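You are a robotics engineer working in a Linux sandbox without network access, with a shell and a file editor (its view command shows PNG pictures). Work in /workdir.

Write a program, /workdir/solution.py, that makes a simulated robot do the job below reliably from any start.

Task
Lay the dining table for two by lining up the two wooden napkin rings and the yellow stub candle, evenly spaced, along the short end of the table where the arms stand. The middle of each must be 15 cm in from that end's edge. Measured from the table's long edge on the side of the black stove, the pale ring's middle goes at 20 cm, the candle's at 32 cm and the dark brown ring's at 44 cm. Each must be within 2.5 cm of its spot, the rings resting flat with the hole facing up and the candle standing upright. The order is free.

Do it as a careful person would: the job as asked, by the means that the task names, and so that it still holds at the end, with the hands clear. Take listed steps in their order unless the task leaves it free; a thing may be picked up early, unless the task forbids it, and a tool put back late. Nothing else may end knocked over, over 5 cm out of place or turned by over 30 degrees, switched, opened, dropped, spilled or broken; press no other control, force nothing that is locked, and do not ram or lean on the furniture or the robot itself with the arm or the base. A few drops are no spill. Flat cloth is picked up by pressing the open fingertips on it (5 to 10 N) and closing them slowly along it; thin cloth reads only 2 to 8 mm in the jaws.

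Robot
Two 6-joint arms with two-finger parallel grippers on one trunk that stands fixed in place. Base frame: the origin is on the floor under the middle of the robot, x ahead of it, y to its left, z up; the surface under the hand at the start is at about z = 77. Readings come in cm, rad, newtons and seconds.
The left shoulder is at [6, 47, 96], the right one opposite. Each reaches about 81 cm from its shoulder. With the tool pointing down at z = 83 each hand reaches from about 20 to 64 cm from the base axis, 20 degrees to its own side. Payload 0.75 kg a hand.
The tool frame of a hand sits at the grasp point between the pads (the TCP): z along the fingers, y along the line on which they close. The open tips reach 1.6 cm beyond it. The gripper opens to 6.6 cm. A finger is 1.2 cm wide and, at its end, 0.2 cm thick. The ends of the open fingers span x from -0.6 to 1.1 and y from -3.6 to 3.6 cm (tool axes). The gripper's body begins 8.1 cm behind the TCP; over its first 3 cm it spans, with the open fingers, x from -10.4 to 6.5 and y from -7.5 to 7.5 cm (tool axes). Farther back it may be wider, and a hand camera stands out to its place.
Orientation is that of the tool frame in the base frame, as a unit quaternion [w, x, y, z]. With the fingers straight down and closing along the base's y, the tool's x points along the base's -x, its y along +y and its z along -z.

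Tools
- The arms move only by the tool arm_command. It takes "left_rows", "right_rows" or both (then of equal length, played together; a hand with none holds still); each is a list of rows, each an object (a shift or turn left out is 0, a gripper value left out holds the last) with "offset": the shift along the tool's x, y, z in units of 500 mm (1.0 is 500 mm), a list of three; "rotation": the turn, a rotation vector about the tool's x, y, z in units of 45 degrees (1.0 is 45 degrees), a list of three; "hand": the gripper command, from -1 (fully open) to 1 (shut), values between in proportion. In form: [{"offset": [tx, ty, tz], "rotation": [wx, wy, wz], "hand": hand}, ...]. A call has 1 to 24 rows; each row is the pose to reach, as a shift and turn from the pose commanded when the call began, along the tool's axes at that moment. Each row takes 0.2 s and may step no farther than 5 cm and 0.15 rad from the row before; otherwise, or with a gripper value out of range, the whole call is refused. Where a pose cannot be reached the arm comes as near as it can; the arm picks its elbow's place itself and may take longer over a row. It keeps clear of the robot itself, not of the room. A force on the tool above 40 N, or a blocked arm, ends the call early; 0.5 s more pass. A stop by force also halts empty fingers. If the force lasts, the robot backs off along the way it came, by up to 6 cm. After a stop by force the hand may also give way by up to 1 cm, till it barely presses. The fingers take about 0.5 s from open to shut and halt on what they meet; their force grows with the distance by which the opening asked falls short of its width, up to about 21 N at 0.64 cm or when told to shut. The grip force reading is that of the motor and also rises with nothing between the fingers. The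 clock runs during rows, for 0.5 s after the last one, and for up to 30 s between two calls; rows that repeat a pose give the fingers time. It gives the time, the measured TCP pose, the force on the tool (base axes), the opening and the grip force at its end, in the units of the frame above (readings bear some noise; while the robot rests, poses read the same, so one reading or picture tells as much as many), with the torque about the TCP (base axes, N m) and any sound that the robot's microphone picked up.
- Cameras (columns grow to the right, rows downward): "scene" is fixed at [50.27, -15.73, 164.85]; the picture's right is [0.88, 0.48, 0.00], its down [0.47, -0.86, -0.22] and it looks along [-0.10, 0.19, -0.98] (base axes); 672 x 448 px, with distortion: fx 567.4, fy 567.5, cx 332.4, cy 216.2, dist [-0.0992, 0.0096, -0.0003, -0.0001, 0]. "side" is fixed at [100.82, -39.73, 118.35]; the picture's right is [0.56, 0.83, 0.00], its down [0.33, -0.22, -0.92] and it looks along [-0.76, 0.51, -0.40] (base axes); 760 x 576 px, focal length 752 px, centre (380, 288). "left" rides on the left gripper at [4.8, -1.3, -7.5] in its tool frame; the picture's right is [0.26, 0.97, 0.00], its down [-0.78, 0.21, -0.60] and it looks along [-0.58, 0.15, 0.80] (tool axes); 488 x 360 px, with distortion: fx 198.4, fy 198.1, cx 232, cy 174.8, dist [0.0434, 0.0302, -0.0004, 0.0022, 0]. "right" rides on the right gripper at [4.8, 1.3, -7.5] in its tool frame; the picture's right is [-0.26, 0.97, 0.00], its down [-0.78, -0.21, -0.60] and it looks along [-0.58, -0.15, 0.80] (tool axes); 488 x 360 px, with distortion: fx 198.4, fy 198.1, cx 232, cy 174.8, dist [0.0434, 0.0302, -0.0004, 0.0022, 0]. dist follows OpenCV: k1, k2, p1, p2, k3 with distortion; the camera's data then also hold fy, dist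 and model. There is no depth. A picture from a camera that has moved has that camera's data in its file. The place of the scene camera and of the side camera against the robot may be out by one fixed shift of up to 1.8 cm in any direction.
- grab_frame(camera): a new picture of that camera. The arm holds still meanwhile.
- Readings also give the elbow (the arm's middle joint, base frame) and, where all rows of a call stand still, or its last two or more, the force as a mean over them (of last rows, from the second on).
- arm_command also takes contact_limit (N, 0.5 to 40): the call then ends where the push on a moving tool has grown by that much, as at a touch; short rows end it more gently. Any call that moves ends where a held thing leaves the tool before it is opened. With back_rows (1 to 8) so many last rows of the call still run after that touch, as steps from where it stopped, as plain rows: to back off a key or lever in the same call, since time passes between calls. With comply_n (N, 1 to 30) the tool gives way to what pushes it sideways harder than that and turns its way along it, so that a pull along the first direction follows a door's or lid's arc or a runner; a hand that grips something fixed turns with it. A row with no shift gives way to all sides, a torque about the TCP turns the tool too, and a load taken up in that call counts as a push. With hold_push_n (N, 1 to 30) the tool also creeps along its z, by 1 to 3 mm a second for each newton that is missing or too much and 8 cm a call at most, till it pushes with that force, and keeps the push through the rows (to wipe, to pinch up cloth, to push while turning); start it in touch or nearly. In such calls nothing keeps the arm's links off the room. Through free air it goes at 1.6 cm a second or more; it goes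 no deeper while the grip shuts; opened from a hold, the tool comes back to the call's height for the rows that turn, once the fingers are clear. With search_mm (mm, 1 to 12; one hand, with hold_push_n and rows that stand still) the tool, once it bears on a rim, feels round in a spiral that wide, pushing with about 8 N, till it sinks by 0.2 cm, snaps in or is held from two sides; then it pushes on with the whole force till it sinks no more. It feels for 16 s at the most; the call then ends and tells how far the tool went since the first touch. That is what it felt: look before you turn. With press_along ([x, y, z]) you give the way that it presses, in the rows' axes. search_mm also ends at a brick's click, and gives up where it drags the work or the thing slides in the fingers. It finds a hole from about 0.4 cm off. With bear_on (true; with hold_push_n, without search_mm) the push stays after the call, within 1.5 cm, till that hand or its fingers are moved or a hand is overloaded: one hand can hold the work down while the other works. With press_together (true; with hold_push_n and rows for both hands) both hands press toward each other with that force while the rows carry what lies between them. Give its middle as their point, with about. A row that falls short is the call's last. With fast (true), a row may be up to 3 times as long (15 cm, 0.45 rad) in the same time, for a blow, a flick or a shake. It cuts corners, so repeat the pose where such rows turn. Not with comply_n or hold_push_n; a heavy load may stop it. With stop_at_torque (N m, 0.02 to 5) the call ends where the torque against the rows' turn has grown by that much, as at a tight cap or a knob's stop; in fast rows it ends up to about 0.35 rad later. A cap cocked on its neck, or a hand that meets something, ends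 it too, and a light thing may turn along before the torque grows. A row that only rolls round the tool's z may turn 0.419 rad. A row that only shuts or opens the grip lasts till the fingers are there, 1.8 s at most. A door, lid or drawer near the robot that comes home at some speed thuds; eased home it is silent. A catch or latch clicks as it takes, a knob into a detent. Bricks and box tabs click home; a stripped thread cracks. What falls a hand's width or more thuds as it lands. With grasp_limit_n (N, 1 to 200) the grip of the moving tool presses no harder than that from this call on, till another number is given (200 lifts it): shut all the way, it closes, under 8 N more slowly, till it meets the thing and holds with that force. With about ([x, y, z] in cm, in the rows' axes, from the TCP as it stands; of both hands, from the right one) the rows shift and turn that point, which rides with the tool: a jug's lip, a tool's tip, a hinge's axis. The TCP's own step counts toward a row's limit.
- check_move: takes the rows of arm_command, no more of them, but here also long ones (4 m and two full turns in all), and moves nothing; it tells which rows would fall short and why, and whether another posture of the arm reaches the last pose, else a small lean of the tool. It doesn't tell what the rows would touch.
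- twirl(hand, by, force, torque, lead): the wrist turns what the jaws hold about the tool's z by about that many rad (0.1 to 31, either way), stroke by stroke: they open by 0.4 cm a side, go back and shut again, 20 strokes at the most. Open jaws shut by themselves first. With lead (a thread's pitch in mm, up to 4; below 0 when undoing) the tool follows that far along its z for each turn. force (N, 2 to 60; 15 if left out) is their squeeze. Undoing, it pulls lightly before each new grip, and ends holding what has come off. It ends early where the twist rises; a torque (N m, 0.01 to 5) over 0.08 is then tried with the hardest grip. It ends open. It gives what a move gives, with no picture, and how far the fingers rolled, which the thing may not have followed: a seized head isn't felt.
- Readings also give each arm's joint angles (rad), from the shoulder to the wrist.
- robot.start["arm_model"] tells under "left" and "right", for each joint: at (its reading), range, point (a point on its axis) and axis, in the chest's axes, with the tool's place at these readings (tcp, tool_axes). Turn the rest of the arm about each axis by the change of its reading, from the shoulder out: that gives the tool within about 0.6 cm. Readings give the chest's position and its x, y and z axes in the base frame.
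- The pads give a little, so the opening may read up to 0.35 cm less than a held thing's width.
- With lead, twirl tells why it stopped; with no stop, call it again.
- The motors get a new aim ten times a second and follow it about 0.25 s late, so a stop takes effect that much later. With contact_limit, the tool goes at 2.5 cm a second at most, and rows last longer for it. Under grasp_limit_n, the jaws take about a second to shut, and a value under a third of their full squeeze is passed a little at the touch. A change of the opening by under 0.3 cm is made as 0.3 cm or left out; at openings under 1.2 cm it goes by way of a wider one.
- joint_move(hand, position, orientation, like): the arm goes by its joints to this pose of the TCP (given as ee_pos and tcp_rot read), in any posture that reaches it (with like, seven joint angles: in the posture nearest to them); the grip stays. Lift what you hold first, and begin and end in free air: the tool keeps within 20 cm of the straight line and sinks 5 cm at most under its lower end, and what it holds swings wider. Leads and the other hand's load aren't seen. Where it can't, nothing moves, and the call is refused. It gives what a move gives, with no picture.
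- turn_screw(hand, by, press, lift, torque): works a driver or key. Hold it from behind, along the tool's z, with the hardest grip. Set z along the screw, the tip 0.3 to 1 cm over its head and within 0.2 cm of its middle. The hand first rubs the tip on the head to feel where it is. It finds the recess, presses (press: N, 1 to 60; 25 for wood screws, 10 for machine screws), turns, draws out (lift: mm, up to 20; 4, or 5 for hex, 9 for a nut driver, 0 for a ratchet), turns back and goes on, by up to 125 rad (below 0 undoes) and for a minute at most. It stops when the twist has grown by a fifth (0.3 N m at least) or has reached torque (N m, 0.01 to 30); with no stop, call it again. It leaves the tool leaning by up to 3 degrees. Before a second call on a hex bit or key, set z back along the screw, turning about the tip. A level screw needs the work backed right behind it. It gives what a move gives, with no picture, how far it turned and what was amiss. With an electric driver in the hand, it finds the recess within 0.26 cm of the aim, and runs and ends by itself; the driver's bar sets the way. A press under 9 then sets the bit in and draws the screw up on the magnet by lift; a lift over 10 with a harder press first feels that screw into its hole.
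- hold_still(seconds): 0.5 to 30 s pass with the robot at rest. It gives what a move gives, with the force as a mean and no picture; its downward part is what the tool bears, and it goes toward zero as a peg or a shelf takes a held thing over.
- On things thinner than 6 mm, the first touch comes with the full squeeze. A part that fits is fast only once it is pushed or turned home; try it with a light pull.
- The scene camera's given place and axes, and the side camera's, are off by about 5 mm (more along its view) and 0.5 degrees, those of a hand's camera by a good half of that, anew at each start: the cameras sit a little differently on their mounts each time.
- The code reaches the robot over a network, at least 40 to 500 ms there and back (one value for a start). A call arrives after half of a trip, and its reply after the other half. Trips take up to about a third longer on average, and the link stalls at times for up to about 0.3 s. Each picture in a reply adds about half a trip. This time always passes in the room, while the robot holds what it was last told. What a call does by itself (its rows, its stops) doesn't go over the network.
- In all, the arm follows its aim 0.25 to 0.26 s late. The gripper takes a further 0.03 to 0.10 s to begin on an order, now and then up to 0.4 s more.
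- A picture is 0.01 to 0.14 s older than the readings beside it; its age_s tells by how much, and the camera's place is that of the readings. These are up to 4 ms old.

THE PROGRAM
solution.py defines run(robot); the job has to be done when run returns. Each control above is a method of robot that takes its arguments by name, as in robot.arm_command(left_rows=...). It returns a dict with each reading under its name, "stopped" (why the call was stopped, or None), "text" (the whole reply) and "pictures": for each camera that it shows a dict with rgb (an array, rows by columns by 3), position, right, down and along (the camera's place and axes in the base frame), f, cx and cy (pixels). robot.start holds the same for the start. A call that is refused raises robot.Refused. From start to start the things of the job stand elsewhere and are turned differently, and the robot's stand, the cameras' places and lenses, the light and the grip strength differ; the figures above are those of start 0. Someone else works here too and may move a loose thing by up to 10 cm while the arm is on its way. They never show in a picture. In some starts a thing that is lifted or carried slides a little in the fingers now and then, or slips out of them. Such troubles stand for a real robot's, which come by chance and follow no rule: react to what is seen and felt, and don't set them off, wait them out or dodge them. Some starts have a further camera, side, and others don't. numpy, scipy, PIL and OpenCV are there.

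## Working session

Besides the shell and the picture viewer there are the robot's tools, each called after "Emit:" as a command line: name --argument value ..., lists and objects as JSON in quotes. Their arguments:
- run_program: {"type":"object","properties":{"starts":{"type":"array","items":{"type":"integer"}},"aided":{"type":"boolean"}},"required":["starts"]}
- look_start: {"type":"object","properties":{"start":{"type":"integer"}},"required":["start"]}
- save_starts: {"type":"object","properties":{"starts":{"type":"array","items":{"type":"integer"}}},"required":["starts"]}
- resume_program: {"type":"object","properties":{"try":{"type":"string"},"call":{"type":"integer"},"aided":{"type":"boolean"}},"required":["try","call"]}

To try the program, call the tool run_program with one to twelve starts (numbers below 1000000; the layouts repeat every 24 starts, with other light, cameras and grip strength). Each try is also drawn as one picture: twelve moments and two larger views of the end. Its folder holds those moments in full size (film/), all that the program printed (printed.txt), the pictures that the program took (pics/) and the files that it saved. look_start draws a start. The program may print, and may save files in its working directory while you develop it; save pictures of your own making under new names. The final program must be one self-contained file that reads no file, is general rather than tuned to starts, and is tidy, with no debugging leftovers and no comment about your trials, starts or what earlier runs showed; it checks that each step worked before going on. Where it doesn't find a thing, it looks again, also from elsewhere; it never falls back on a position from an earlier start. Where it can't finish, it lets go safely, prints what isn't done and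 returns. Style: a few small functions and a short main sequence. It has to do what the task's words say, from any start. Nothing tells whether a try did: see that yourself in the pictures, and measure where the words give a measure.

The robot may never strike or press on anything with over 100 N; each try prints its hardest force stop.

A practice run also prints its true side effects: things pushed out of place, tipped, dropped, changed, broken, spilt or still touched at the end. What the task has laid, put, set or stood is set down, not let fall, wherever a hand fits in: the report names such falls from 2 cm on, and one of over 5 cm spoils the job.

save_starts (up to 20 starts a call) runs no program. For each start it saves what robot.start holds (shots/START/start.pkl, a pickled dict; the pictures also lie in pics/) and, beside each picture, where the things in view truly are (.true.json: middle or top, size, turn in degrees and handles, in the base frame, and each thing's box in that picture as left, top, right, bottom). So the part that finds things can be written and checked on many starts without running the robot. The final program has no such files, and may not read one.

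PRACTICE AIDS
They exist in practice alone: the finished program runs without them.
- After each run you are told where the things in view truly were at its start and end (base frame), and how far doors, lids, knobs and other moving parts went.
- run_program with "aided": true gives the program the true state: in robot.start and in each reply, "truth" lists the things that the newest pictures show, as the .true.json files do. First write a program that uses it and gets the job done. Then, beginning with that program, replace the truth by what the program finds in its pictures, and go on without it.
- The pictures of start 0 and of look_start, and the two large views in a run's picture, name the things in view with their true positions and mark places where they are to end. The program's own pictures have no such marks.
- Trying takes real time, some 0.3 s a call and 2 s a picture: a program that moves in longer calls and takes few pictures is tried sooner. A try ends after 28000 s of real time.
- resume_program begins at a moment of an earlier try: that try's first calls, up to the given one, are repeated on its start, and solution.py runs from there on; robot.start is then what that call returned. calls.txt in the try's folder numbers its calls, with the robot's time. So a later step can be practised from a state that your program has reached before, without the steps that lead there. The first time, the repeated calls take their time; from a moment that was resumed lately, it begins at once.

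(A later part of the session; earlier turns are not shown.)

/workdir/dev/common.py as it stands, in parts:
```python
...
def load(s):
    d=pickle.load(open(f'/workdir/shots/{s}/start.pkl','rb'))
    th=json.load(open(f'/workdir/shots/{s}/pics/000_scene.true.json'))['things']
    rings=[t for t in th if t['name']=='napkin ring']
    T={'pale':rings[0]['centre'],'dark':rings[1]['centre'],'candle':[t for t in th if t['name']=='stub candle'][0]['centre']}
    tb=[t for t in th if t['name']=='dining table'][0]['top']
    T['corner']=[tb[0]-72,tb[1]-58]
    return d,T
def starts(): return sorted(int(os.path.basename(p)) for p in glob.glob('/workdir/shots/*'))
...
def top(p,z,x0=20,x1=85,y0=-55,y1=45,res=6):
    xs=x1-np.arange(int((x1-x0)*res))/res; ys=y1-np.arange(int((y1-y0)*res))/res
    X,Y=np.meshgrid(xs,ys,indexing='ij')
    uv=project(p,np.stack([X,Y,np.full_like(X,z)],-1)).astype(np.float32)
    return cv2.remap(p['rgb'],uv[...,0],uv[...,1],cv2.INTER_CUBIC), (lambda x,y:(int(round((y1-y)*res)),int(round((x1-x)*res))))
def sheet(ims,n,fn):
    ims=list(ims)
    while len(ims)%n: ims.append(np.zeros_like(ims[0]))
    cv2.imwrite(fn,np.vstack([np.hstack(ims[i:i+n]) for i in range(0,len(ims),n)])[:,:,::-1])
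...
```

View /workdir/dev/m1.png

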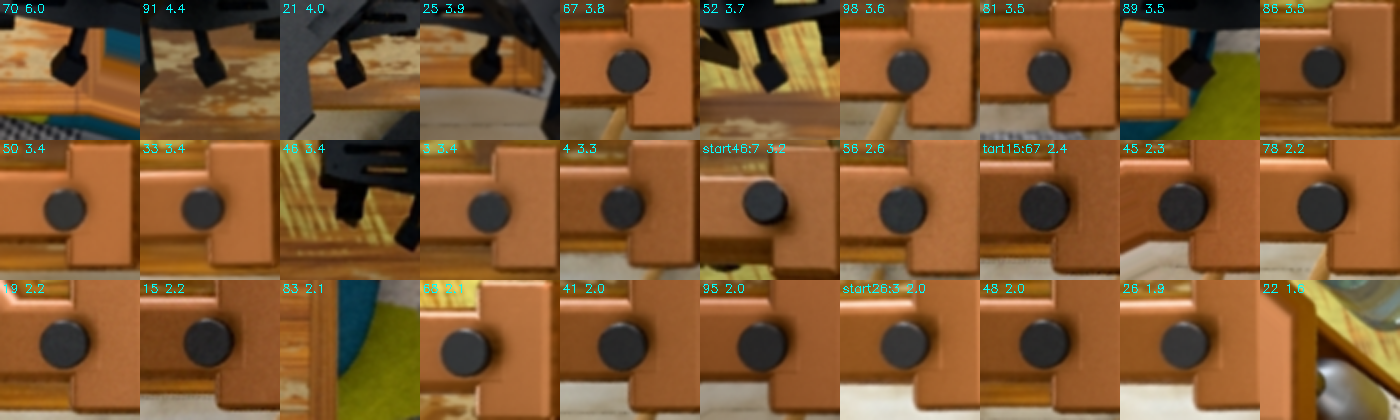

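```bash
cd /workdir/dev; wc main.py; cat main.py
```

```text
  626  3631 28395 main.py
"""Line up two napkin rings and a candle along the near end of the dining table.

All places are in cm, in the frame of the scene camera's picture of the table top. A hand
finds its true pose in that frame by matching the wood grain in its own picture to that
picture. A tool pose is (x, y, z, yaw, tilt): the jaws close along a level line, and the
fingers lean from straight down by tilt towards the compass direction yaw.
"""
import collections
import itertools

import cv2
import numpy as np
from scipy.optimize import least_squares
from scipy.spatial.transform import Rotation

TABLE_Z = 77.0
TOP_THICKNESS = 6.0
INSET = 15.0
FROM_SIDE = {"pale ring": 20.0, "candle": 32.0, "dark ring": 44.0}
HEIGHT = {"pale ring": 2.8, "candle": 5.5, "dark ring": 2.8}
GRIP_HEIGHT = {"pale ring": 1.7, "candle": 3.2, "dark ring": 1.7}
RADIUS = 2.3
GOOD_ENOUGH = 1.0
TOLERANCE = 2.5

RES = 5.0  # pixels per cm in top views
CLUTTER_HEIGHT = 32.0
OPEN, SHUT = -1.0, 1.0
PAD_DEPTH = 0.5  # from the TCP along the fingers to where the pads take a thing
HOVER = 10.0
LIFT = 4.5
TILTS = np.radians(np.arange(10, 56, 5))
SWINGS = np.radians(np.arange(-70, 71, 10))  # yaw, counted from the line out of the shoulder
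AWKWARD = 40.0  # cost of a plan from which on a detour is considered
# The open gripper as balls (x, y, z, radius) in the tool frame.
GRIPPER = np.array(
    [(0.2, side * y, z, r) for side in (-1, 1)
     for y, z, r in ((3.5, 1.0, 0.8), (4.0, -1.0, 1.3), (4.7, -3.5, 2.0), (5.0, -6.0, 2.2),
                     (5.3, -9.5, 2.6), (1.8, -9.5, 2.6))]
    + [(5.0, 0, -8.2, 2.2), (-7.5, 0, -11.0, 3.3), (0, 0, -14.5, 3.3)])


Move = collections.namedtuple("Move", "cost arm name pick carry drop")


class Setback(Exception):
    """A step did not work; the hand withdraws and the table is looked at afresh."""


# ---------------------------------------------------------------- pictures

def camera_axes(pic):
    return np.stack([pic["right"], pic["down"], pic["along"]], axis=1)


def moved(pic, shift, turn):
    """The same picture with its camera shifted and turned."""
    axes = {key: turn.apply(pic[key]) for key in ("right", "down", "along")}
    return dict(pic, position=pic["position"] + shift, **axes)


def project(pic, points):
    local = (points - pic["position"]) @ camera_axes(pic)
    depth = np.maximum(local[..., 2], 1e-3)
    x, y = (np.clip(local[..., k] / depth, -1.6, 1.6) for k in (0, 1))
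    k1, k2, p1, p2, k3 = pic.get("dist", np.zeros(5))
    r2 = x * x + y * y
    radial = 1 + r2 * (k1 + r2 * (k2 + r2 * k3))
    u = x * radial + 2 * p1 * x * y + p2 * (r2 + 2 * x * x)
    v = y * radial + 2 * p2 * x * y + p1 * (r2 + 2 * y * y)
    return pic["f"] * u + pic["cx"], pic.get("fy", pic["f"]) * v + pic["cy"]


def grid(centre, half_x, half_y):
    steps = [c + np.arange(-half, half, 1 / RES) for c, half in zip(centre, (half_x, half_y))]
    return np.stack(np.meshgrid(*steps, indexing="ij"), axis=-1)


WORK_AREA = grid((52, 0), 38, 62)


def top_view(pic, xy, height=0.0):
    """Log colours of the level plane at this height over the table, and where it is in view."""
    u, v = project(pic, np.dstack([xy, np.full(xy.shape[:2], TABLE_Z + height)]))
    rows, cols = pic["rgb"].shape[:2]
    seen = (u > 1) & (u < cols - 2) & (v > 1) & (v < rows - 2)
    rgb = cv2.remap(pic["rgb"].astype(np.float32), u.astype(np.float32), v.astype(np.float32),
                    cv2.INTER_LINEAR, borderMode=cv2.BORDER_REPLICATE)
    return cv2.GaussianBlur(np.log(rgb + 8), (0, 0), 0.6), seen


def table_colour(view, seen):
    warm = seen & (view[..., 0] - view[..., 2] > 0.4)
    return np.median(view[warm], axis=0) if warm.any() else np.zeros(3)


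# ---------------------------------------------------------------- a hand camera's true pose

def grain(pic, xy):
    """The table's fine pattern from above, and where it can be trusted."""
    view, seen = top_view(pic, xy)
    steep = np.linalg.norm(xy - pic["position"][:2], axis=-1) < 2.4 * (pic["position"][2] - TABLE_Z)
    green = view[..., 1]
    pattern = cv2.GaussianBlur(green, (0, 0), 0.8) - cv2.GaussianBlur(green, (0, 0), 6.0)
    return pattern, seen & steep & (view[..., 0] - view[..., 2] > 0.15)


def match_grain(pic, scene, reach):
    """Pairs of places: where a patch of table lies by this picture and by the scene picture."""
    span = min(2.4 * (pic["position"][2] - TABLE_Z), 45) + reach
    xy = grid(pic["position"], span, span)
    (own, own_ok), (known, known_ok) = grain(pic, xy), grain(scene, xy)
    half, far = int(2.2 * RES), int(reach * RES)
    rim = half + far
    pairs = []
    for i, j in itertools.product(range(rim, min(own.shape) - rim, int(span / 4) + 1), repeat=2):
        patch = np.s_[i - half:i + half + 1, j - half:j + half + 1]
        if known_ok[i, j] and own_ok[patch].all():
            window = known[i - rim:i + rim + 1, j - rim:j + rim + 1]
            likeness = cv2.matchTemplate(window, own[patch], cv2.TM_CCOEFF_NORMED)
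            _, best, _, (dj, di) = cv2.minMaxLoc(likeness)
            if best > 0.6 and 0 < di < 2 * far and 0 < dj < 2 * far:
                pairs.append((xy[i, j], xy[i + di - far, j + dj - far]))
    return np.array(pairs)


def register(pic, scene):
    """The picture with its camera's pose fitted to the scene picture, or None."""
    def corrected(change):
        return moved(pic, change[:3], Rotation.from_rotvec(change[3:]))

    def misfit(change):
        trial = corrected(change)
        ways = rays @ camera_axes(trial).T
        hits = trial["position"] + ways * (TABLE_Z - trial["position"][2]) / ways[:, 2:]
        return np.r_[(hits[:, :2] - known).ravel(), 0.1 * change[:3], 2 * change[3:]]

    height = pic["position"][2] - TABLE_Z
    for reach in (height / 5, height / 10, 1.0, 0.8):
        pairs = match_grain(pic, scene, max(reach, 0.8))
        if len(pairs) < 20:
            return None
        _, agree = cv2.findHomography(pairs[:, 0], pairs[:, 1], cv2.RANSAC, 0.15 + reach / 15)
        if agree is None or agree.sum() < 12:
            return None
        own, known = pairs[agree.ravel() > 0].transpose(1, 0, 2)
        rays = (np.c_[own, np.full(len(own), TABLE_Z)] - pic["position"]) @ camera_axes(pic)
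        pic = corrected(least_squares(misfit, np.zeros(6), loss="soft_l1", f_scale=0.2).x)
    return pic if len(known) >= max(20, 0.5 * len(pairs)) else None


# ---------------------------------------------------------------- the table and what is on it

def rim_points(pic, axis):
    """Points where the table's wood ends towards -x (axis 0) or towards -y (axis 1)."""
    view, seen = top_view(pic, WORK_AREA)
    redness, warmth = view[..., 0] - view[..., 1], view[..., 1] - view[..., 2]
    wood = seen & (redness > 0.15) & (redness < 0.9) & (warmth > 0.35)
    beyond = seen & ((warmth < 0.35) if axis == 0 else ~wood)
    rim = np.ones_like(wood)
    for k in range(1, 9):
        rim &= np.roll(wood, -k, axis) & np.roll(beyond, k + 1, axis)
    return WORK_AREA[rim & wood & ~np.roll(wood, 1, axis)] - 0.5 / RES


def on_line(points, normal):
    """The points on the best supported line with this normal."""
    points = points[np.argsort(points @ normal)]
    offsets = points @ normal
    counts = np.searchsorted(offsets, offsets + 0.8) - np.arange(len(offsets))
    return points[counts.argmax():][:counts.max()] if len(points) else points


def find_corner(pictures):
    """The table's near right corner and the direction of its long edges, or None."""
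    points, camera = rim_points(pictures[0], 0), pictures[0]["position"]
    normals = [np.array([1, slope]) / np.hypot(1, slope) for slope in np.arange(-0.2, 0.2, 0.005)]
    end = max((on_line(points, normal) for normal in normals), key=len)
    if len(end) < 20 * RES:
        return None
    slope = np.polyfit(end[:, 1], end[:, 0], 1)[0]
    inward, leftward = np.array([[1, -slope], [slope, 1]]) / np.hypot(1, slope)
    near = np.median(end @ inward)
    # A camera outside the table sees the wood end at the underside of the top.
    near += TOP_THICKNESS * max(near - camera[:2] @ inward, 0) / (camera[2] - TABLE_Z)
    points = np.concatenate([rim_points(pic, 1) for pic in pictures])
    side = on_line(points[points @ inward > near], leftward)
    if len(side) < 12 * RES:
        return None
    return near * inward + np.median(side @ leftward) * leftward, inward


def spokes(image, radius, count=16):
    """For every pixel, the image's values on a circle around it."""
    angles = np.arange(count) * 2 * np.pi / count
    shifts = [np.array([[1, 0, radius * RES * np.cos(a)], [0, 1, radius * RES * np.sin(a)]]) for a in angles]
    return np.stack([cv2.warpAffine(image, shift, image.shape[1::-1], borderMode=cv2.BORDER_REPLICATE)
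                     for shift in shifts])


def lowest(values, rank):
    return np.partition(values, rank, axis=0)[rank]


def candle_score(pic, xy):
    """Over 1 at the middle of an even, bright yellow disc with a clear outline."""
    view, seen = top_view(pic, xy, HEIGHT["candle"])
    view = view - table_colour(view, seen)
    weights = np.float32([1, 1, 0.5])
    disc = np.concatenate([spokes(view, 0.8, 8), spokes(view, 1.5)])
    colour = np.median(disc, axis=0)
    unevenness = lowest(np.linalg.norm((disc - colour) * weights, axis=-1), -4)  # the wick aside
    outline = lowest(np.linalg.norm((spokes(view, 2.4) - colour) * weights, axis=-1), 3)
    yellow = (colour[..., 0] > -0.1) & (colour[..., 1] - colour[..., 2] > -0.25)
    return outline / (unevenness + 0.02) / 2.5 * yellow * seen


def ring_score(pic, xy, name):
    """Over 1 at the middle of a dark hole in a wooden rim of this ring's shade."""
    view, seen = top_view(pic, xy, HEIGHT[name])
    red, warmth = view[..., 0] - table_colour(view, seen)[0], view[..., 0] - view[..., 2]
    hole, rim, around = spokes(red, 1.1), spokes(red, 1.85), spokes(red, 3.0)
    contrast, shade = lowest(rim - hole, 2), rim.mean(axis=0)
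    if name == "pale ring":
        score = np.minimum(contrast / 0.35, 1 + 8 * (shade + 0.2))
    else:
        score = np.minimum(lowest(around - hole, 2) / 0.3, 1 - 8 * (shade + 0.2)) * (contrast > -0.05)
    wooden = (spokes(warmth, 1.85).mean(axis=0) > 0.3) & (lowest(spokes(warmth, 3.0), 2) > 0.3)
    return score * wooden * seen


def peak(score, xy):
    """The middle of the highest peak of a score, or None if it stays under 1."""
    best = np.unravel_index(score.argmax(), score.shape)
    if score[best] < 1:
        return None
    weights = np.maximum(score - 0.6 * score[best], 0) * (np.linalg.norm(xy - xy[best], axis=-1) < 1)
    return np.tensordot(weights, xy, 2) / weights.sum()


def find_thing(pic, name, table):
    score = candle_score(pic, WORK_AREA) if name == "candle" else ring_score(pic, WORK_AREA, name)
    return peak(score * table.covers(WORK_AREA), WORK_AREA)


def refind_thing(pic, name, expected):
    """The thing's place by a close hand picture, if it is still about where expected."""
    xy = grid(expected, 6, 6)
    if name == "candle":
        score = candle_score(pic, xy)
    else:
        red = top_view(pic, xy, HEIGHT[name])[0][..., 0].copy()
        score = lowest(spokes(red, 1.85) - spokes(red, 1.3), 2) / 0.15
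    return peak(score * (np.linalg.norm(xy - expected, axis=-1) < 2.5), xy)


class Table:
    """The table's near right corner, its directions, and how far each place is from clutter."""

    def __init__(self, corner, inward):
        self.corner, self.inward = corner, inward
        self.leftward = np.array([-inward[1], inward[0]])
        self.to_clutter = self.to_unseen = None

    def place(self, inset, from_side):
        return self.corner + inset * self.inward + from_side * self.leftward

    def spot(self, name):
        return self.place(INSET, FROM_SIDE[name])

    def covers(self, xy):
        return ((xy - self.corner) @ self.inward > 1) & ((xy - self.corner) @ self.leftward > 1)

    def map_clutter(self, scene, things):
        """Take the foot of every large dark or grey patch for something tall."""
        view, seen = top_view(scene, WORK_AREA)
        view = cv2.GaussianBlur(view, (0, 0), 3) - table_colour(view, seen)
        odd = (view[..., 0] < -0.5) | ((view[..., 0] < -0.3) & (view[..., 0] - view[..., 2] < -0.45))
        odd &= seen & self.covers(WORK_AREA - 2 * (self.inward + self.leftward))
        for place in things.values():
            odd &= np.linalg.norm(WORK_AREA - place, axis=-1) > 5
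        count, labels, stats, _ = cv2.connectedComponentsWithStats(odd.astype(np.uint8))
        away = np.linalg.norm(WORK_AREA - scene["position"][:2], axis=-1)
        feet = np.zeros_like(odd)
        for label in range(1, count):
            if stats[label, cv2.CC_STAT_AREA] > 20 * RES ** 2:
                feet |= (labels == label) & (away < away[labels == label].min() + 11)
        unseen = ~seen & self.covers(WORK_AREA - 5 * self.inward)
        self.to_clutter, self.to_unseen = (
            cv2.distanceTransform((~mask).astype(np.uint8), cv2.DIST_L2, 5).clip(0, 1e3) / RES
            for mask in (feet, unseen))


# ---------------------------------------------------------------- poses and routes

def tool_axes(pose):
    yaw, tilt = pose[..., 3], pose[..., 4]
    z = np.stack([np.sin(tilt) * np.cos(yaw), np.sin(tilt) * np.sin(yaw), -np.cos(tilt)], axis=-1)
    y = np.stack([-np.sin(yaw), np.cos(yaw), np.zeros_like(yaw)], axis=-1)
    return np.stack([np.cross(y, z), y, z], axis=-1)


def backed(pose, distance):
    pose = pose.copy()
    pose[..., :3] -= distance * tool_axes(pose)[..., 2]
    return pose


def raised(pose, height):
    return pose + [0, 0, height, 0, 0]


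def grip_pose(name, place, yaw, tilt):
    pose = np.stack(np.broadcast_arrays(*place, TABLE_Z + GRIP_HEIGHT[name], yaw, tilt), axis=-1)
    return backed(pose, PAD_DEPTH)


def approach(pose):
    """Waypoints that lead down to a grip pose."""
    return [raised(backed(pose, HOVER), 7), backed(pose, HOVER), pose]


def shortfall(values, wanted):
    """The square of how far the least of a route's values stays under the wanted one."""
    return np.maximum(wanted - values.min(axis=0), 0) ** 2


def route_cost(arm, waypoints, others, table, samples=4, carrying=False):
    """For many routes at once: grows near the arm's limits, the other things and the clutter."""
    waypoints = np.broadcast_arrays(*waypoints)
    poses = np.concatenate([np.linspace(a, b, samples + 1)[1:] for a, b in zip(waypoints, waypoints[1:])])
    balls, radii, slack, bend = arm.body(poses)

    def gap(across, top):
        above = np.maximum(balls[..., 2] - TABLE_Z - top, 0)
        return (np.hypot(np.maximum(across, 0), above) - radii).min(axis=-1)

    cost = 0.4 * shortfall(slack, 4.5) + 50 * shortfall(slack, 1.2)
    cost += 0.02 * shortfall(bend, 20) + 0.3 * shortfall(bend, 8)
    cost += 5 * shortfall((balls[..., 2] - radii - TABLE_Z)[..., radii > 2].min(axis=-1), 1.5)
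    for name, (x, y) in others.items():
        clear = gap(np.hypot(balls[..., 0] - x, balls[..., 1] - y) - RADIUS, HEIGHT[name] + 0.5)
        if carrying:
            clear = np.minimum(clear, np.hypot(poses[..., 0] - x, poses[..., 1] - y) - 2 * RADIUS)
        cost += shortfall(clear, 2.5) + 50 * shortfall(clear, 0.7)
    cells = tuple(np.clip(np.rint((balls[..., k] - WORK_AREA[0, 0, k]) * RES).astype(int),
                          0, WORK_AREA.shape[k] - 1) for k in (0, 1))
    cost += shortfall(gap(table.to_clutter[cells], CLUTTER_HEIGHT), 4)
    cost += 0.2 * shortfall(gap(table.to_unseen[cells], CLUTTER_HEIGHT), 2)
    return cost


def best_grips(arm, name, place, others, table):
    """For each of TILTS, the cost and the pose of this arm's best grip at a place."""
    poses = grip_pose(name, place, arm.bearing(place) + SWINGS, TILTS[:, None])
    costs = route_cost(arm, [arm.rest] + approach(poses), others, table) + SWINGS ** 2
    return costs.min(axis=1), poses[np.arange(len(TILTS)), costs.argmin(axis=1)]


def best_carry(arm, pick, drop, others, table):
    """Cost and waypoints of the best low way from one grip pose to another, around the other things."""
    way = drop - pick
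    aside = np.r_[-way[1], way[0], 0, 0, 0] / max(np.hypot(*way[:2]), 1e-6)
    shares, detours = np.array(list(itertools.product((0.5, 0.25, 0.75), range(-14, 15, 2)))).T
    vias = pick + shares[:, None] * way + detours[:, None] * aside
    route = [raised(pose, LIFT / 2) for pose in (pick, vias, drop)]
    costs = route_cost(arm, route, others, table, samples=10, carrying=True) + 0.05 * abs(detours)
    return costs.min(), [raised(pose, LIFT) for pose in (pick, vias[costs.argmin()], drop)]


def plan_move(arms, name, target, things, table):
    """The cheapest Move of a thing to a target. The tilt is kept, so that the thing stays level."""
    others = {other: place for other, place in things.items() if other != name}
    moves = []
    for arm in arms:
        pick_costs, picks = best_grips(arm, name, things[name], others, table)
        drop_costs, drops = best_grips(arm, name, target, others, table)
        costs = pick_costs + drop_costs + 2 * TILTS ** 2
        k = costs.argmin()
        carry_cost, carry = best_carry(arm, picks[k], drops[k], others, table)
        moves.append(Move(costs[k] + carry_cost, arm, name, picks[k], carry, drops[k]))
    return min(moves, key=lambda move: move.cost)


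def plan_order(arms, todo, things, table):
    """Total cost and first move of the cheapest order that takes each thing straight to its spot."""
    options = []
    for name in todo:
        move = plan_move(arms, name, table.spot(name), things, table)
        rest = [other for other in todo if other != name]
        after = plan_order(arms, rest, {**things, name: table.spot(name)}, table)[0] if rest else 0
        options.append((move.cost + after, move))
    return min(options, key=lambda option: option[0])


def next_move(arms, todo, things, table):
    """The first move of the best order; where that is awkward, one that sets a thing aside first."""
    total, first = plan_order(arms, todo, things, table)
    for name, inset, from_side in itertools.product(todo, (8, 15, 23), (26, 38, 50)):
        if total < AWKWARD:
            break
        aside = table.place(inset, from_side)
        move = plan_move(arms, name, aside, things, table)
        cost = move.cost + AWKWARD / 2
        if cost < total:
            cost += plan_order(arms, todo, {**things, name: aside}, table)[0]
        if cost < total:
            total, first = cost, move
    return first


# ---------------------------------------------------------------- the arms

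class Arm:
    def __init__(self, robot, side):
        self.robot, self.side = robot, side
        model = robot.start["arm_model"][side]
        joints = np.array([model["point"][k] for k in (1, 3, 5)] + [model["tcp"]])
        self.shoulder = joints[0] + robot.start["chest position"]
        self.links = np.linalg.norm(np.diff(joints, axis=0), axis=1)
        self.shift, self.turn = np.zeros(3), Rotation.identity()  # from pose as read to true pose
        self.grip = OPEN
        self.read(robot.start)
        self.aim = self.position, self.rotation
        facing = self.rotation.apply([0, 1, 0])
        self.pose = np.r_[self.position, np.arctan2(-facing[0], facing[1]), 0]
        home = np.array([9.0, 0.42 * self.shoulder[1]])
        self.rest = np.r_[home, TABLE_Z + 28, self.bearing(home), 0]

    def read(self, reply):
        self.position = np.array(reply[self.side + "_ee_pos"], float)
        self.rotation = Rotation.from_quat(np.roll(reply[self.side + "_tcp_rot"], -1))
        self.opening = reply[self.side + "_opening"]
        self.joints = reply[self.side + "_joint angles"]

    def bearing(self, place):
        return np.arctan2(place[1] - self.shoulder[1], place[0] - self.shoulder[0])

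    def body(self, poses):
        """Balls that cover gripper and forearm, their radii, the reach to spare, the wrist's bend."""
        upper, fore, hand = self.links
        axes = tool_axes(poses)
        wrist = poses[..., :3] - hand * axes[..., 2]
        line = wrist - self.shoulder - self.shift
        length = np.linalg.norm(line, axis=-1, keepdims=True)
        line = line / length
        up = ([0, 0, 1] - line[..., 2:] * line) / np.sqrt(1 - line[..., 2:] ** 2)
        along = np.clip((length ** 2 + fore ** 2 - upper ** 2) / (2 * length), -fore, fore)
        across = np.sqrt(fore ** 2 - along ** 2)
        forearm, under = along * line - across * up, -(across * line + along * up) / fore
        bend = np.degrees(np.arcsin(np.clip((under * axes[..., 2]).sum(axis=-1), -1, 1)))
        shares = np.linspace(0, 1, 9)[:, None]
        balls = np.concatenate([poses[..., None, :3] + GRIPPER[:, :3] @ np.swapaxes(axes, -1, -2),
                                wrist[..., None, :] - shares * forearm[..., None, :]], axis=-2)
        radii = np.r_[GRIPPER[:, 3], np.full(len(shares), 3.3)]
        return balls, radii, upper + fore - length[..., 0], bend

    def send(self, aims, **options):
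        """Run through poses given in the frame of the readings."""
        for first in range(0, len(aims), 24):
            part, back = aims[first:first + 24], self.aim[1].inv()
            rows = [{"offset": (back.apply(position - self.aim[0]) / 50).tolist(),
                     "rotation": ((back * rotation).as_rotvec() / (np.pi / 4)).tolist(),
                     "hand": self.grip} for position, rotation in part]
            reply = self.robot.arm_command(**{self.side + "_rows": rows}, **options)
            self.read(reply)
            self.aim = part[-1]
            print(f"   [{reply['time_s']}] {self.side} aim {self.aim[0].round(1)} err {(self.position - self.aim[0]).round(2)} rot {np.degrees((self.rotation * self.aim[1].inv()).as_rotvec()).round(1)} F {reply[self.side + '_ft_force']} op {self.opening} j {np.round(self.joints, 2)[4:]} {reply['stopped']}")  # DEBUG
            if reply["stopped"]:
                self.aim = self.position, self.rotation
                self.pose = np.r_[self.position + self.shift, self.pose[3:]]
                raise Setback(f"the {self.side} arm was stopped: {reply['stopped']}")

    def go(self, *waypoints, step=3.5, lead=(0, 0, 0), **options):
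        """Move the true tool pose along straight lines; lead is added to make up for friction."""
        aims, last = [], self.aim
        for pose in waypoints:
            position = pose[:3] - self.shift + lead
            rotation = self.turn.inv() * Rotation.from_matrix(tool_axes(pose))
            swing = (rotation * last[1].inv()).as_rotvec()
            count = int(max(np.linalg.norm(position - last[0]) / step, np.linalg.norm(swing) / 0.11)) + 1
            aims += [(last[0] + k / count * (position - last[0]),
                      Rotation.from_rotvec(k / count * swing) * last[1]) for k in range(1, count + 1)]
            last = aims[-1]
        self.pose = waypoints[-1]
        self.send(aims, **options)

    def miss(self):
        return self.pose[:3] - self.shift - self.position

    def settle(self, pose, within, step=1.0):
        """Go to a pose and push the command on until the readings agree with it."""
        lead = np.zeros(3)
        for _ in range(4):
            self.go(pose, step=step, lead=lead)
            if np.linalg.norm(self.miss()) < within:
                break
            lead = np.clip(lead + 0.9 * self.miss(), -1.5, 1.5)

    def set_grip(self, grip):
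        self.grip = grip
        self.send([self.aim] * 2)

    def park(self):
        """Go back over the stand, out of the scene camera's way."""
        self.go(self.rest)

    def calibrate(self, pic, scene):
        """Learn the true pose from a picture just taken. Gives the picture placed by it, or None."""
        lever = pic["position"] - self.position
        guess = moved(pic, self.shift + self.turn.apply(lever) - lever, self.turn)
        true = register(guess, scene)
        if true is not None:
            self.turn = Rotation.from_matrix(camera_axes(true) @ camera_axes(pic).T)
            self.shift = true["position"] - self.turn.apply(lever) - self.position
        print(f"   {self.side} calibrated {true is not None} {self.shift.round(2)} {np.degrees(self.turn.as_rotvec()).round(1)}")  # DEBUG
        return true or guess, true is not None

    def look(self, scene):
        return self.calibrate(picture(self.robot, self.side), scene)


def picture(robot, camera):
    return robot.grab_frame(camera=camera)["pictures"][camera]


# ---------------------------------------------------------------- the job

def look_from(arm, place, scene):
    """A picture from high over a place by the table's near end, or None if it can't be placed."""
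    arm.go(np.r_[place, TABLE_Z + 28, arm.bearing(place) / 3, 0.3])
    pic, placed = arm.look(scene)
    arm.park()
    return pic if placed else None


def find_table(right, scene):
    pictures = [scene]
    for place in ((33, -22), (38, -30), (30, -12)):
        pictures += filter(None, [look_from(right, place, scene)])
        corner = find_corner(pictures)
        if corner:
            return Table(*corner)
    return None


def find_things(arms, scene, table):
    things = {name: find_thing(scene, name, table) for name in FROM_SIDE}
    for arm, place in ((arms[0], (33, 5)), (arms[1], (35, -15)), (arms[1], (42, -3))):
        missing = [name for name in things if things[name] is None]
        pic = look_from(arm, place, scene) if missing else None
        if pic is not None:
            things.update({name: find_thing(pic, name, table) for name in missing})
    return {name: place for name, place in things.items() if place is not None}


def pick_up(arm, name, pose, place, scene, sure):
    arm.go(*approach(pose)[:2])
    for distance in (HOVER, HOVER / 2):
        if distance < HOVER:
            arm.settle(backed(pose, distance), 0.5)
        found = refind_thing(arm.look(scene)[0], name, place)
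        print("   refound", place.round(2), None if found is None else (found - place).round(2))  # DEBUG
        if found is not None:
            place, pose = found, grip_pose(name, found, *pose[3:])
        elif not sure:
            raise Setback(f"the {name} is no longer where it was seen")
    arm.settle(pose, 0.3)
    picture(arm.robot, arm.side)  # DEBUG
    arm.set_grip(SHUT)
    check_hold(arm, name)


def check_hold(arm, name):
    if not 3.2 < arm.opening < 5.3:
        raise Setback(f"the {name} is not in the fingers")


def put_down(arm, name, carry, pose, scene):
    arm.go(carry[0], step=1.2)
    check_hold(arm, name)
    arm.go(*carry[1:], step=2.0)
    check_hold(arm, name)
    arm.look(scene)
    arm.settle(raised(pose, -0.1), 0.4, step=0.8)
    check_hold(arm, name)


def withdraw(arm):
    arm.set_grip(OPEN)
    if arm.pose[2] < TABLE_Z + 12:
        arm.go(*approach(arm.pose)[1::-1], step=2.0)
    arm.park()


def run(robot):
    arms = [Arm(robot, "left"), Arm(robot, "right")]
    for arm in arms:
        arm.calibrate(robot.start["pictures"][arm.side], robot.start["pictures"]["scene"])
    for arm in arms:
        arm.park()
    table = find_table(arms[1], picture(robot, "scene"))
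    if table is None:
        print("Not done: the table's edges were not found.")
        return
    print("corner", table.corner.round(2), table.inward.round(4))  # DEBUG
    tried = {}
    for attempt in range(10):
        scene = picture(robot, "scene")
        things = find_things(arms, scene, table)
        off = {name: np.linalg.norm(place - table.spot(name)) for name, place in things.items()}
        print("things", {k: v.round(1).tolist() for k, v in things.items()}, {k: round(float(v), 2) for k, v in off.items()})  # DEBUG
        todo = [name for name in things if off[name] > GOOD_ENOUGH]
        if not todo:
            break
        table.map_clutter(scene, things)
        cost, arm, name, pick, carry, drop = next_move(arms, todo, things, table)
        print("plan", round(cost, 1), arm.side, name, np.degrees(pick[3:]).round(), np.degrees(drop[3:]).round(), carry[1][:2].round())  # DEBUG
        sure = np.linalg.norm(things[name] - tried.get(name, np.inf)) < 0.3
        tried[name] = things[name]
        try:
            pick_up(arm, name, pick, things[name], scene, sure)
            put_down(arm, name, carry, drop, scene)
        except Setback as trouble:
            print(trouble)
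        withdraw(arm)
```

```bash
cd /workdir/dev; cat common.py; cat logwrap.py; cat ev.py; ls; ls ../runs
```

```text
import pickle, json, glob, os, numpy as np, cv2
def load(s):
    d=pickle.load(open(f'/workdir/shots/{s}/start.pkl','rb'))
    th=json.load(open(f'/workdir/shots/{s}/pics/000_scene.true.json'))['things']
    rings=[t for t in th if t['name']=='napkin ring']
    T={'pale':rings[0]['centre'],'dark':rings[1]['centre'],'candle':[t for t in th if t['name']=='stub candle'][0]['centre']}
    tb=[t for t in th if t['name']=='dining table'][0]['top']
    T['corner']=[tb[0]-72,tb[1]-58]
    return d,T
def starts(): return sorted(int(os.path.basename(p)) for p in glob.glob('/workdir/shots/*'))
def project(p,P):
    P=np.asarray(P,float)-p['position']
    x=P@p['right'];y=P@p['down'];z=P@p['along']
    x=x/z;y=y/z
    k1,k2,p1,p2,k3=p.get('dist',np.zeros(5))
    r=x*x+y*y;g=1+k1*r+k2*r*r+k3*r**3
    xd=x*g+2*p1*x*y+p2*(r+2*x*x);yd=y*g+p1*(r+2*y*y)+2*p2*x*y
    return np.stack([p['f']*xd+p['cx'],p.get('fy',p['f'])*yd+p['cy']],-1)
def top(p,z,x0=20,x1=85,y0=-55,y1=45,res=6):
    xs=x1-np.arange(int((x1-x0)*res))/res; ys=y1-np.arange(int((y1-y0)*res))/res
    X,Y=np.meshgrid(xs,ys,indexing='ij')
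    uv=project(p,np.stack([X,Y,np.full_like(X,z)],-1)).astype(np.float32)
    return cv2.remap(p['rgb'],uv[...,0],uv[...,1],cv2.INTER_CUBIC), (lambda x,y:(int(round((y1-y)*res)),int(round((x1-x)*res))))
def sheet(ims,n,fn):
    ims=list(ims)
    while len(ims)%n: ims.append(np.zeros_like(ims[0]))
    cv2.imwrite(fn,np.vstack([np.hstack(ims[i:i+n]) for i in range(0,len(ims),n)])[:,:,::-1])
def truth_of(o):
    th=o['truth']; th=th['things'] if isinstance(th,dict) else th
    return th
def run_scenes(n0=0,n1=9999):
    """(tag, picture, truth list, corner) of the scene pictures taken in aided runs"""
    for r in sorted(glob.glob('/workdir/runs/*')):
        n=int(os.path.basename(r).split('_')[0])
        if not n0<=n<=n1 or not os.path.exists(r+'/log.pkl'): continue
        log=pickle.load(open(r+'/log.pkl','rb'))
        if 'truth' not in log[0][2]: continue
        tb=[t for t in truth_of(log[0][2]) if t['name']=='dining table'][0]['top']
        for i,(n,k,o) in enumerate(log):
            if n=='grab_frame' and k['camera']=='scene':
                yield f'{os.path.basename(r)}:{i}',o['pictures']['scene'],truth_of(o),np.array([tb[0]-72,tb[1]-58])


class _Log:
    """Development only: keeps every call and reply."""
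    def __init__(s, robot):
        s.r = robot; s.start = robot.start; s.Refused = robot.Refused; s.log = [('start', {}, robot.start)]
    def __getattr__(s, name):
        f = getattr(s.r, name)
        def g(**k):
            out = f(**k); s.log.append((name, k, out)); return out
        return g

_run = run
def run(robot):
    import pickle, contextlib
    w = _Log(robot)
    try:
        with open('dbg.txt', 'w') as f, contextlib.redirect_stdout(f):
            _run(w)
    finally:
        pickle.dump(w.log, open('log.pkl', 'wb'))
"""short summary of runs: python3 ev.py first_run_number"""
import pickle,sys,glob,os,numpy as np
n0=int(sys.argv[1]); n1=int(sys.argv[2]) if len(sys.argv)>2 else 9999
for r in sorted(glob.glob('/workdir/runs/*')):
    n=int(os.path.basename(r).split('_')[0])
    if not n0<=n<=n1 or not os.path.exists(r+'/dbg.txt'): continue
    print('==',os.path.basename(r))
    L=open(r+'/dbg.txt').read().splitlines()
    out=[]
    for l in L:
        if l.startswith('things'): last=l
        elif l.startswith('plan'): out.append(' '.join(l.split()[1:]).replace('. ',' ').replace('.]',']'))
        elif 'calibrated False' in l: out.append('NOCAL')
        elif 'refound' in l and 'None' in l: out.append('NOREF')
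        elif not l.startswith('   ') and not l.startswith('corner'): out.append('!! '+l)
    print('  ',' | '.join(out)); print('  ',last[last.index('} {')+2:])
common.py
ev.py
exp1.py
f.pkl
logwrap.py
m1.png
m2.png
main.py
mont.py
p1.py
right.png
side.png
summ.py
t1.py
t10.py
t11.py
t12.py
t2.py
t3.py
t4.py
t5.py
t6.py
t7.py
t8.py
t9.py
vis.py
003_start0
007_start0
008_start15
008_start17
008_start26
008_start28
008_start46
008_start7
```

View /workdir/start0/pics/000_scene.png

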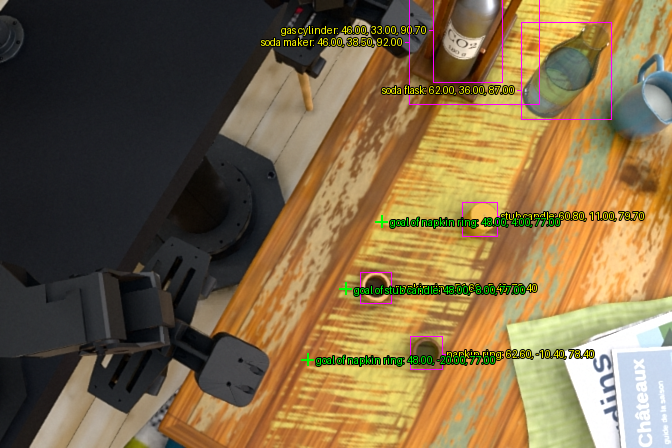

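```bash
cd /workdir/dev; cat t12.py; cat t9.py; cat p1.py; cat ../runs/008_start28/dbg.txt | grep -v '^   \[' | head -60; nproc
```

```text
from common import *
from main import *
def items():
    for s in starts():
        d,T=load(s); yield str(s),d['pictures']['scene'],[T['pale'],T['dark']],np.array(T['corner'])
    for tag,p,th,c in run_scenes(7):
        yield tag,p,[t['centre'] for t in th if t['name']=='napkin ring'],c
F=[]
for tag,p,rings,c in items():
    sc=ring_score(p,WORK_AREA,'dark ring')*Table(c,np.array([1.,0])).covers(WORK_AREA)
    for r in rings: sc=sc*(np.linalg.norm(WORK_AREA-r[:2],axis=-1)>4.5)
    i=np.unravel_index(sc.argmax(),sc.shape)
    v,_=top_view(p,grid(WORK_AREA[i],7,7),2.8)
    im=cv2.resize(np.clip(np.exp(v)-8,0,255).astype(np.uint8)[:70,:70][::-1,::-1],None,fx=2,fy=2,interpolation=cv2.INTER_CUBIC)
    cv2.putText(im,f'{tag[-9:]} {sc[i]:.1f}',(2,12),0,0.4,(0,255,255),1)
    F.append((sc[i],tag.split(':')[0],im))
F.sort(key=lambda f:-f[0]); seen=set(); out=[]
for f in F:
    if f[1] not in seen: seen.add(f[1]); out.append(f[2])
sheet(out[:30],10,'m1.png')
from common import sheet
import pickle,sys,cv2,numpy as np
log=pickle.load(open(sys.argv[1]+'/log.pkl','rb'))
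cam=sys.argv[2]
ims=[]
for i,(n,k,o) in enumerate(log):
    if n=='grab_frame' and k['camera']==cam:
        im=o['pictures'][cam]['rgb'].copy()
        if cam!='scene': im=im[:230,60:420][::-1,::-1].copy()
        cv2.putText(im,str(i),(5,25),0,0.9,(0,255,255),2); ims.append(im)
sel=[int(a) for a in sys.argv[4:]]
if sel: ims=[ims[i] for i in sel]
sheet(ims,int(sys.argv[3]),'m1.png')
from common import load, starts
from main import *
import types,time,sys
def soda_gap(arm,wps,corner):
    balls,radii,slack,bend=arm.body(np.concatenate([np.linspace(a,b,12) for a,b in zip(wps,wps[1:])]))
    lo=np.r_[corner[0]+8,corner[1]+69.5,77];hi=np.r_[corner[0]+18,corner[1]+88,108]
    d=np.linalg.norm(np.maximum(np.maximum(lo-balls,balls-hi),0),axis=-1)-radii
    return d.min(),slack.min(),bend.min()
class TT(Table):
    def __init__(s,c):
        s.corner=np.array(c,float);s.inward=np.array([1.,0]);s.leftward=np.array([0,1.])
        q=WORK_AREA-s.corner
        feet=((abs(q[...,0]-13)<6)&(q[...,1]>68)&(q[...,1]<80))|(np.linalg.norm(q-[29,76],axis=-1)<4)
        s.to_clutter=cv2.distanceTransform((~feet).astype(np.uint8),cv2.DIST_L2,5)/RES; s.to_unseen=s.to_clutter*0+100
if __name__=='__main__':
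  rnd=len(sys.argv)>1; rng=np.random.default_rng(int(sys.argv[1]) if rnd else 0)
  for s in [26]+[s for s in starts() if s<24]:
    d,T=load(s); rb=types.SimpleNamespace(start=d); arms=[Arm(rb,'left'),Arm(rb,'right')]
    tb=TT(T['corner']); things={n:np.array(T[n.split()[0]][:2]) for n in FROM_SIDE}
    if rnd:
        n=list(things)[rng.integers(3)]
        while True:
            a=rng.uniform(0,6.28);p=things[n]+rng.uniform(5,10)*np.array([np.cos(a),np.sin(a)])
            if all(np.linalg.norm(p-q)>6.5 for k,q in things.items() if k!=n):break
        things[n]=p
    todo=list(things); out=f'{s:2d} '; t=time.time(); worst=0
    for it in range(6):
        todo=[n for n in things if np.linalg.norm(things[n]-tb.spot(n))>1]
        if not todo: break
        cost,arm,name,pick,carry,drop=next_move(arms,todo,things,tb); worst=max(worst,cost)
        g=soda_gap(arm,[arm.rest]+approach(pick)+carry+approach(drop)[::-1]+[arm.rest],tb.corner)
        out+=f'|{name[0]}{arm.side[0]} c{cost:3.0f} t{np.degrees(pick[4]):2.0f} y{np.degrees(pick[3]-arm.bearing(pick)):3.0f}{np.degrees(drop[3]-arm.bearing(drop)):4.0f} g{min(g[0],9):1.0f} s{g[1]:3.1f} '
        things[name]=backed(drop,-PAD_DEPTH)[:2]
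    if worst>(25 if rnd else 8) or it>3: print(out,f'{time.time()-t:.0f}s', (n,p.round()) if rnd else '')
   left calibrated True [-0.65 -0.29 -0.02] [-2.   0.5  0.8]
   right calibrated True [-0.64  0.2   0.51] [-0.9 -1.7 -1.9]
   right calibrated True [-0.85 -0.06  0.62] [ 0.4 -1.6 -1.6]
corner [ 27.37 -35.11] [1.     0.0015]
things {'pale ring': [49.2, 2.6], 'candle': [45.1, 9.1], 'dark ring': [56.1, -5.3]} {'pale ring': 18.99, 'candle': 12.53, 'dark ring': 19.82}
plan 2.5 right pale ring [69. 30.] [ 1. 30.] [46. -6.]
   right calibrated True [-1.21  0.17  0.19] [-0.  -0.5 -1.6]
   refound [49.2   2.62] [-0.05  0.04]
   right calibrated True [-1.19  0.19  0.11] [ 0.2 -0.5 -1.6]
   refound [49.15  2.66] [ 0.04 -0.02]
   right calibrated True [-1.01  0.81  0.32] [ 1.1 -1.  -0.7]
things {'pale ring': [42.2, -15.3], 'candle': [45.1, 9.1], 'dark ring': [56.1, -5.3]} {'pale ring': 0.26, 'candle': 12.54, 'dark ring': 19.82}
plan 0.3 left candle [-44.  20.] [-54.  20.] [44.  3.]
   left calibrated True [-0.24 -0.15  0.08] [-2.   0.5  1.1]
   refound [45.12  9.14] [-0.04 -0.05]
   left calibrated True [-0.26 -0.23 -0.04] [-1.7  0.3  1.7]
   refound [45.08  9.08] None
the candle is no longer where it was seen
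things {'pale ring': [42.2, -15.3], 'candle': [45.1, 9.1], 'dark ring': [56.1, -5.3]} {'pale ring': 0.26, 'candle': 12.52, 'dark ring': 19.82}
plan 0.2 left candle [-44.  20.] [-54.  20.] [44.  3.]
   left calibrated True [-0.24 -0.18  0.12] [-1.9  0.6  1.1]
   refound [45.11  9.12] [-0.   -0.05]
   left calibrated True [-0.25 -0.1   0.08] [-1.7  0.5  1.2]
   refound [45.11  9.07] None
   left calibrated True [-0.24 -0.42 -0.14] [-1.8  0.8  0.9]
things {'pale ring': [42.2, -15.3], 'candle': [42.4, -3.1], 'dark ring': [56.1, -5.3]} {'pale ring': 0.26, 'candle': 0.1, 'dark ring': 19.82}
plan 3.6 right dark ring [40. 30.] [57. 30.] [49.  2.]
   right calibrated True [-0.81  0.46  0.46] [ 0.1 -0.1 -1.1]
   refound [56.08 -5.34] [0.14 0.12]
   right calibrated True [-1.11  0.52  0.23] [ 0.3 -0.8 -1.5]
   refound [56.22 -5.22] [-0.13 -0.03]
   right calibrated True [-1.32  0.54  0.33] [ 0.6 -0.4 -1.4]
things {'pale ring': [42.2, -15.3], 'candle': [42.4, -3.1], 'dark ring': [44.7, 37.9]} {'pale ring': 0.26, 'candle': 0.11, 'dark ring': 29.13}
plan 105.8 left dark ring [-83.  30.] [-16.  30.] [53. 15.]
the left arm was stopped: stopped in row 16 (left hand): the force on the tool passed its limit at 40 N (the readings are from after the stop); the commanded pose is now the measured one
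things {'pale ring': [42.2, -15.3], 'candle': [42.4, -3.1], 'dark ring': [42.3, -15.5]} {'pale ring': 0.26, 'candle': 0.11, 'dark ring': 24.39}
plan 347.9 right dark ring [-29.  35.] [65. 35.] [23.  4.]
   right calibrated True [-0.78  0.78  0.49] [ 1.6 -1.9 -0.2]
   refound [ 42.33 -15.48] [-0.03  0.14]
   right calibrated True [-0.81  0.64  0.26] [ 1.8 -2.2  0.5]
   refound [ 42.3  -15.34] [-0.03 -0.07]
   right calibrated True [-1.67  0.65  0.37] [ 0.8 -1.  -1.3]
things {'pale ring': [36.1, 14.4], 'candle': [42.4, -3.1], 'dark ring': [35.9, 14.3]} {'pale ring': 30.13, 'candle': 0.12, 'dark ring': 8.36}
plan 361.0 right pale ring [24. 45.] [-19.  45.] [ 27. -11.]
   right calibrated True [-1.78  0.96  0.61] [ 2.4 -0.2 -0.1]
   refound [36.06 14.38] [0.08 0.02]
   right calibrated True [-1.53  0.67  0.3 ] [ 3.9 -1.5  2.3]
   refound [36.14 14.4 ] [-0.1  -0.26]
   right calibrated True [-0.67  0.99  0.29] [ 1.6 -1.3 -0.1]
things {'pale ring': [41.9, -15.3], 'candle': [42.4, -3.1], 'dark ring': [43.0, 8.7]} {'pale ring': 0.43, 'candle': 0.12, 'dark ring': 0.74}
2
```

```bash
cd /workdir/dev; cat > t13.py <<'EOF'
from common import *
from main import *
import sys
key=sys.argv[1]; h=5.5 if key=='candle' else 2.8
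ims=[]
for s in starts()[:60]:
    d,T=load(s); p=d['pictures']['scene']
    im,_=top(p,77+h,T[key][0]-5,T[key][0]+5,T[key][1]-5,T[key][1]+5,res=12)
    im=im[:120,:120].copy()
    cv2.putText(im,str(s),(2,12),0,0.4,(0,255,255),1)
    ims.append(im)
sheet(ims,12,'m1.png')
EOF
python3 t13.py dark
```

```text
Traceback (most recent call last):
  File "/workdir/dev/t13.py", line 12, in <module>
    sheet(ims,12,'m1.png')
    ~~~~~^^^^^^^^^^^^^^^^^
  File "/workdir/dev/common.py", line 27, in sheet
    cv2.imwrite(fn,np.vstack([np.hstack(ims[i:i+n]) for i in range(0,len(ims),n)])[:,:,::-1])
                              ~~~~~~~~~^^^^^^^^^^^^
ValueError: all the input array dimensions except for the concatenation axis must match exactly, but along dimension 0, the array at index 0 has size 119 and the array at index 1 has size 120
```

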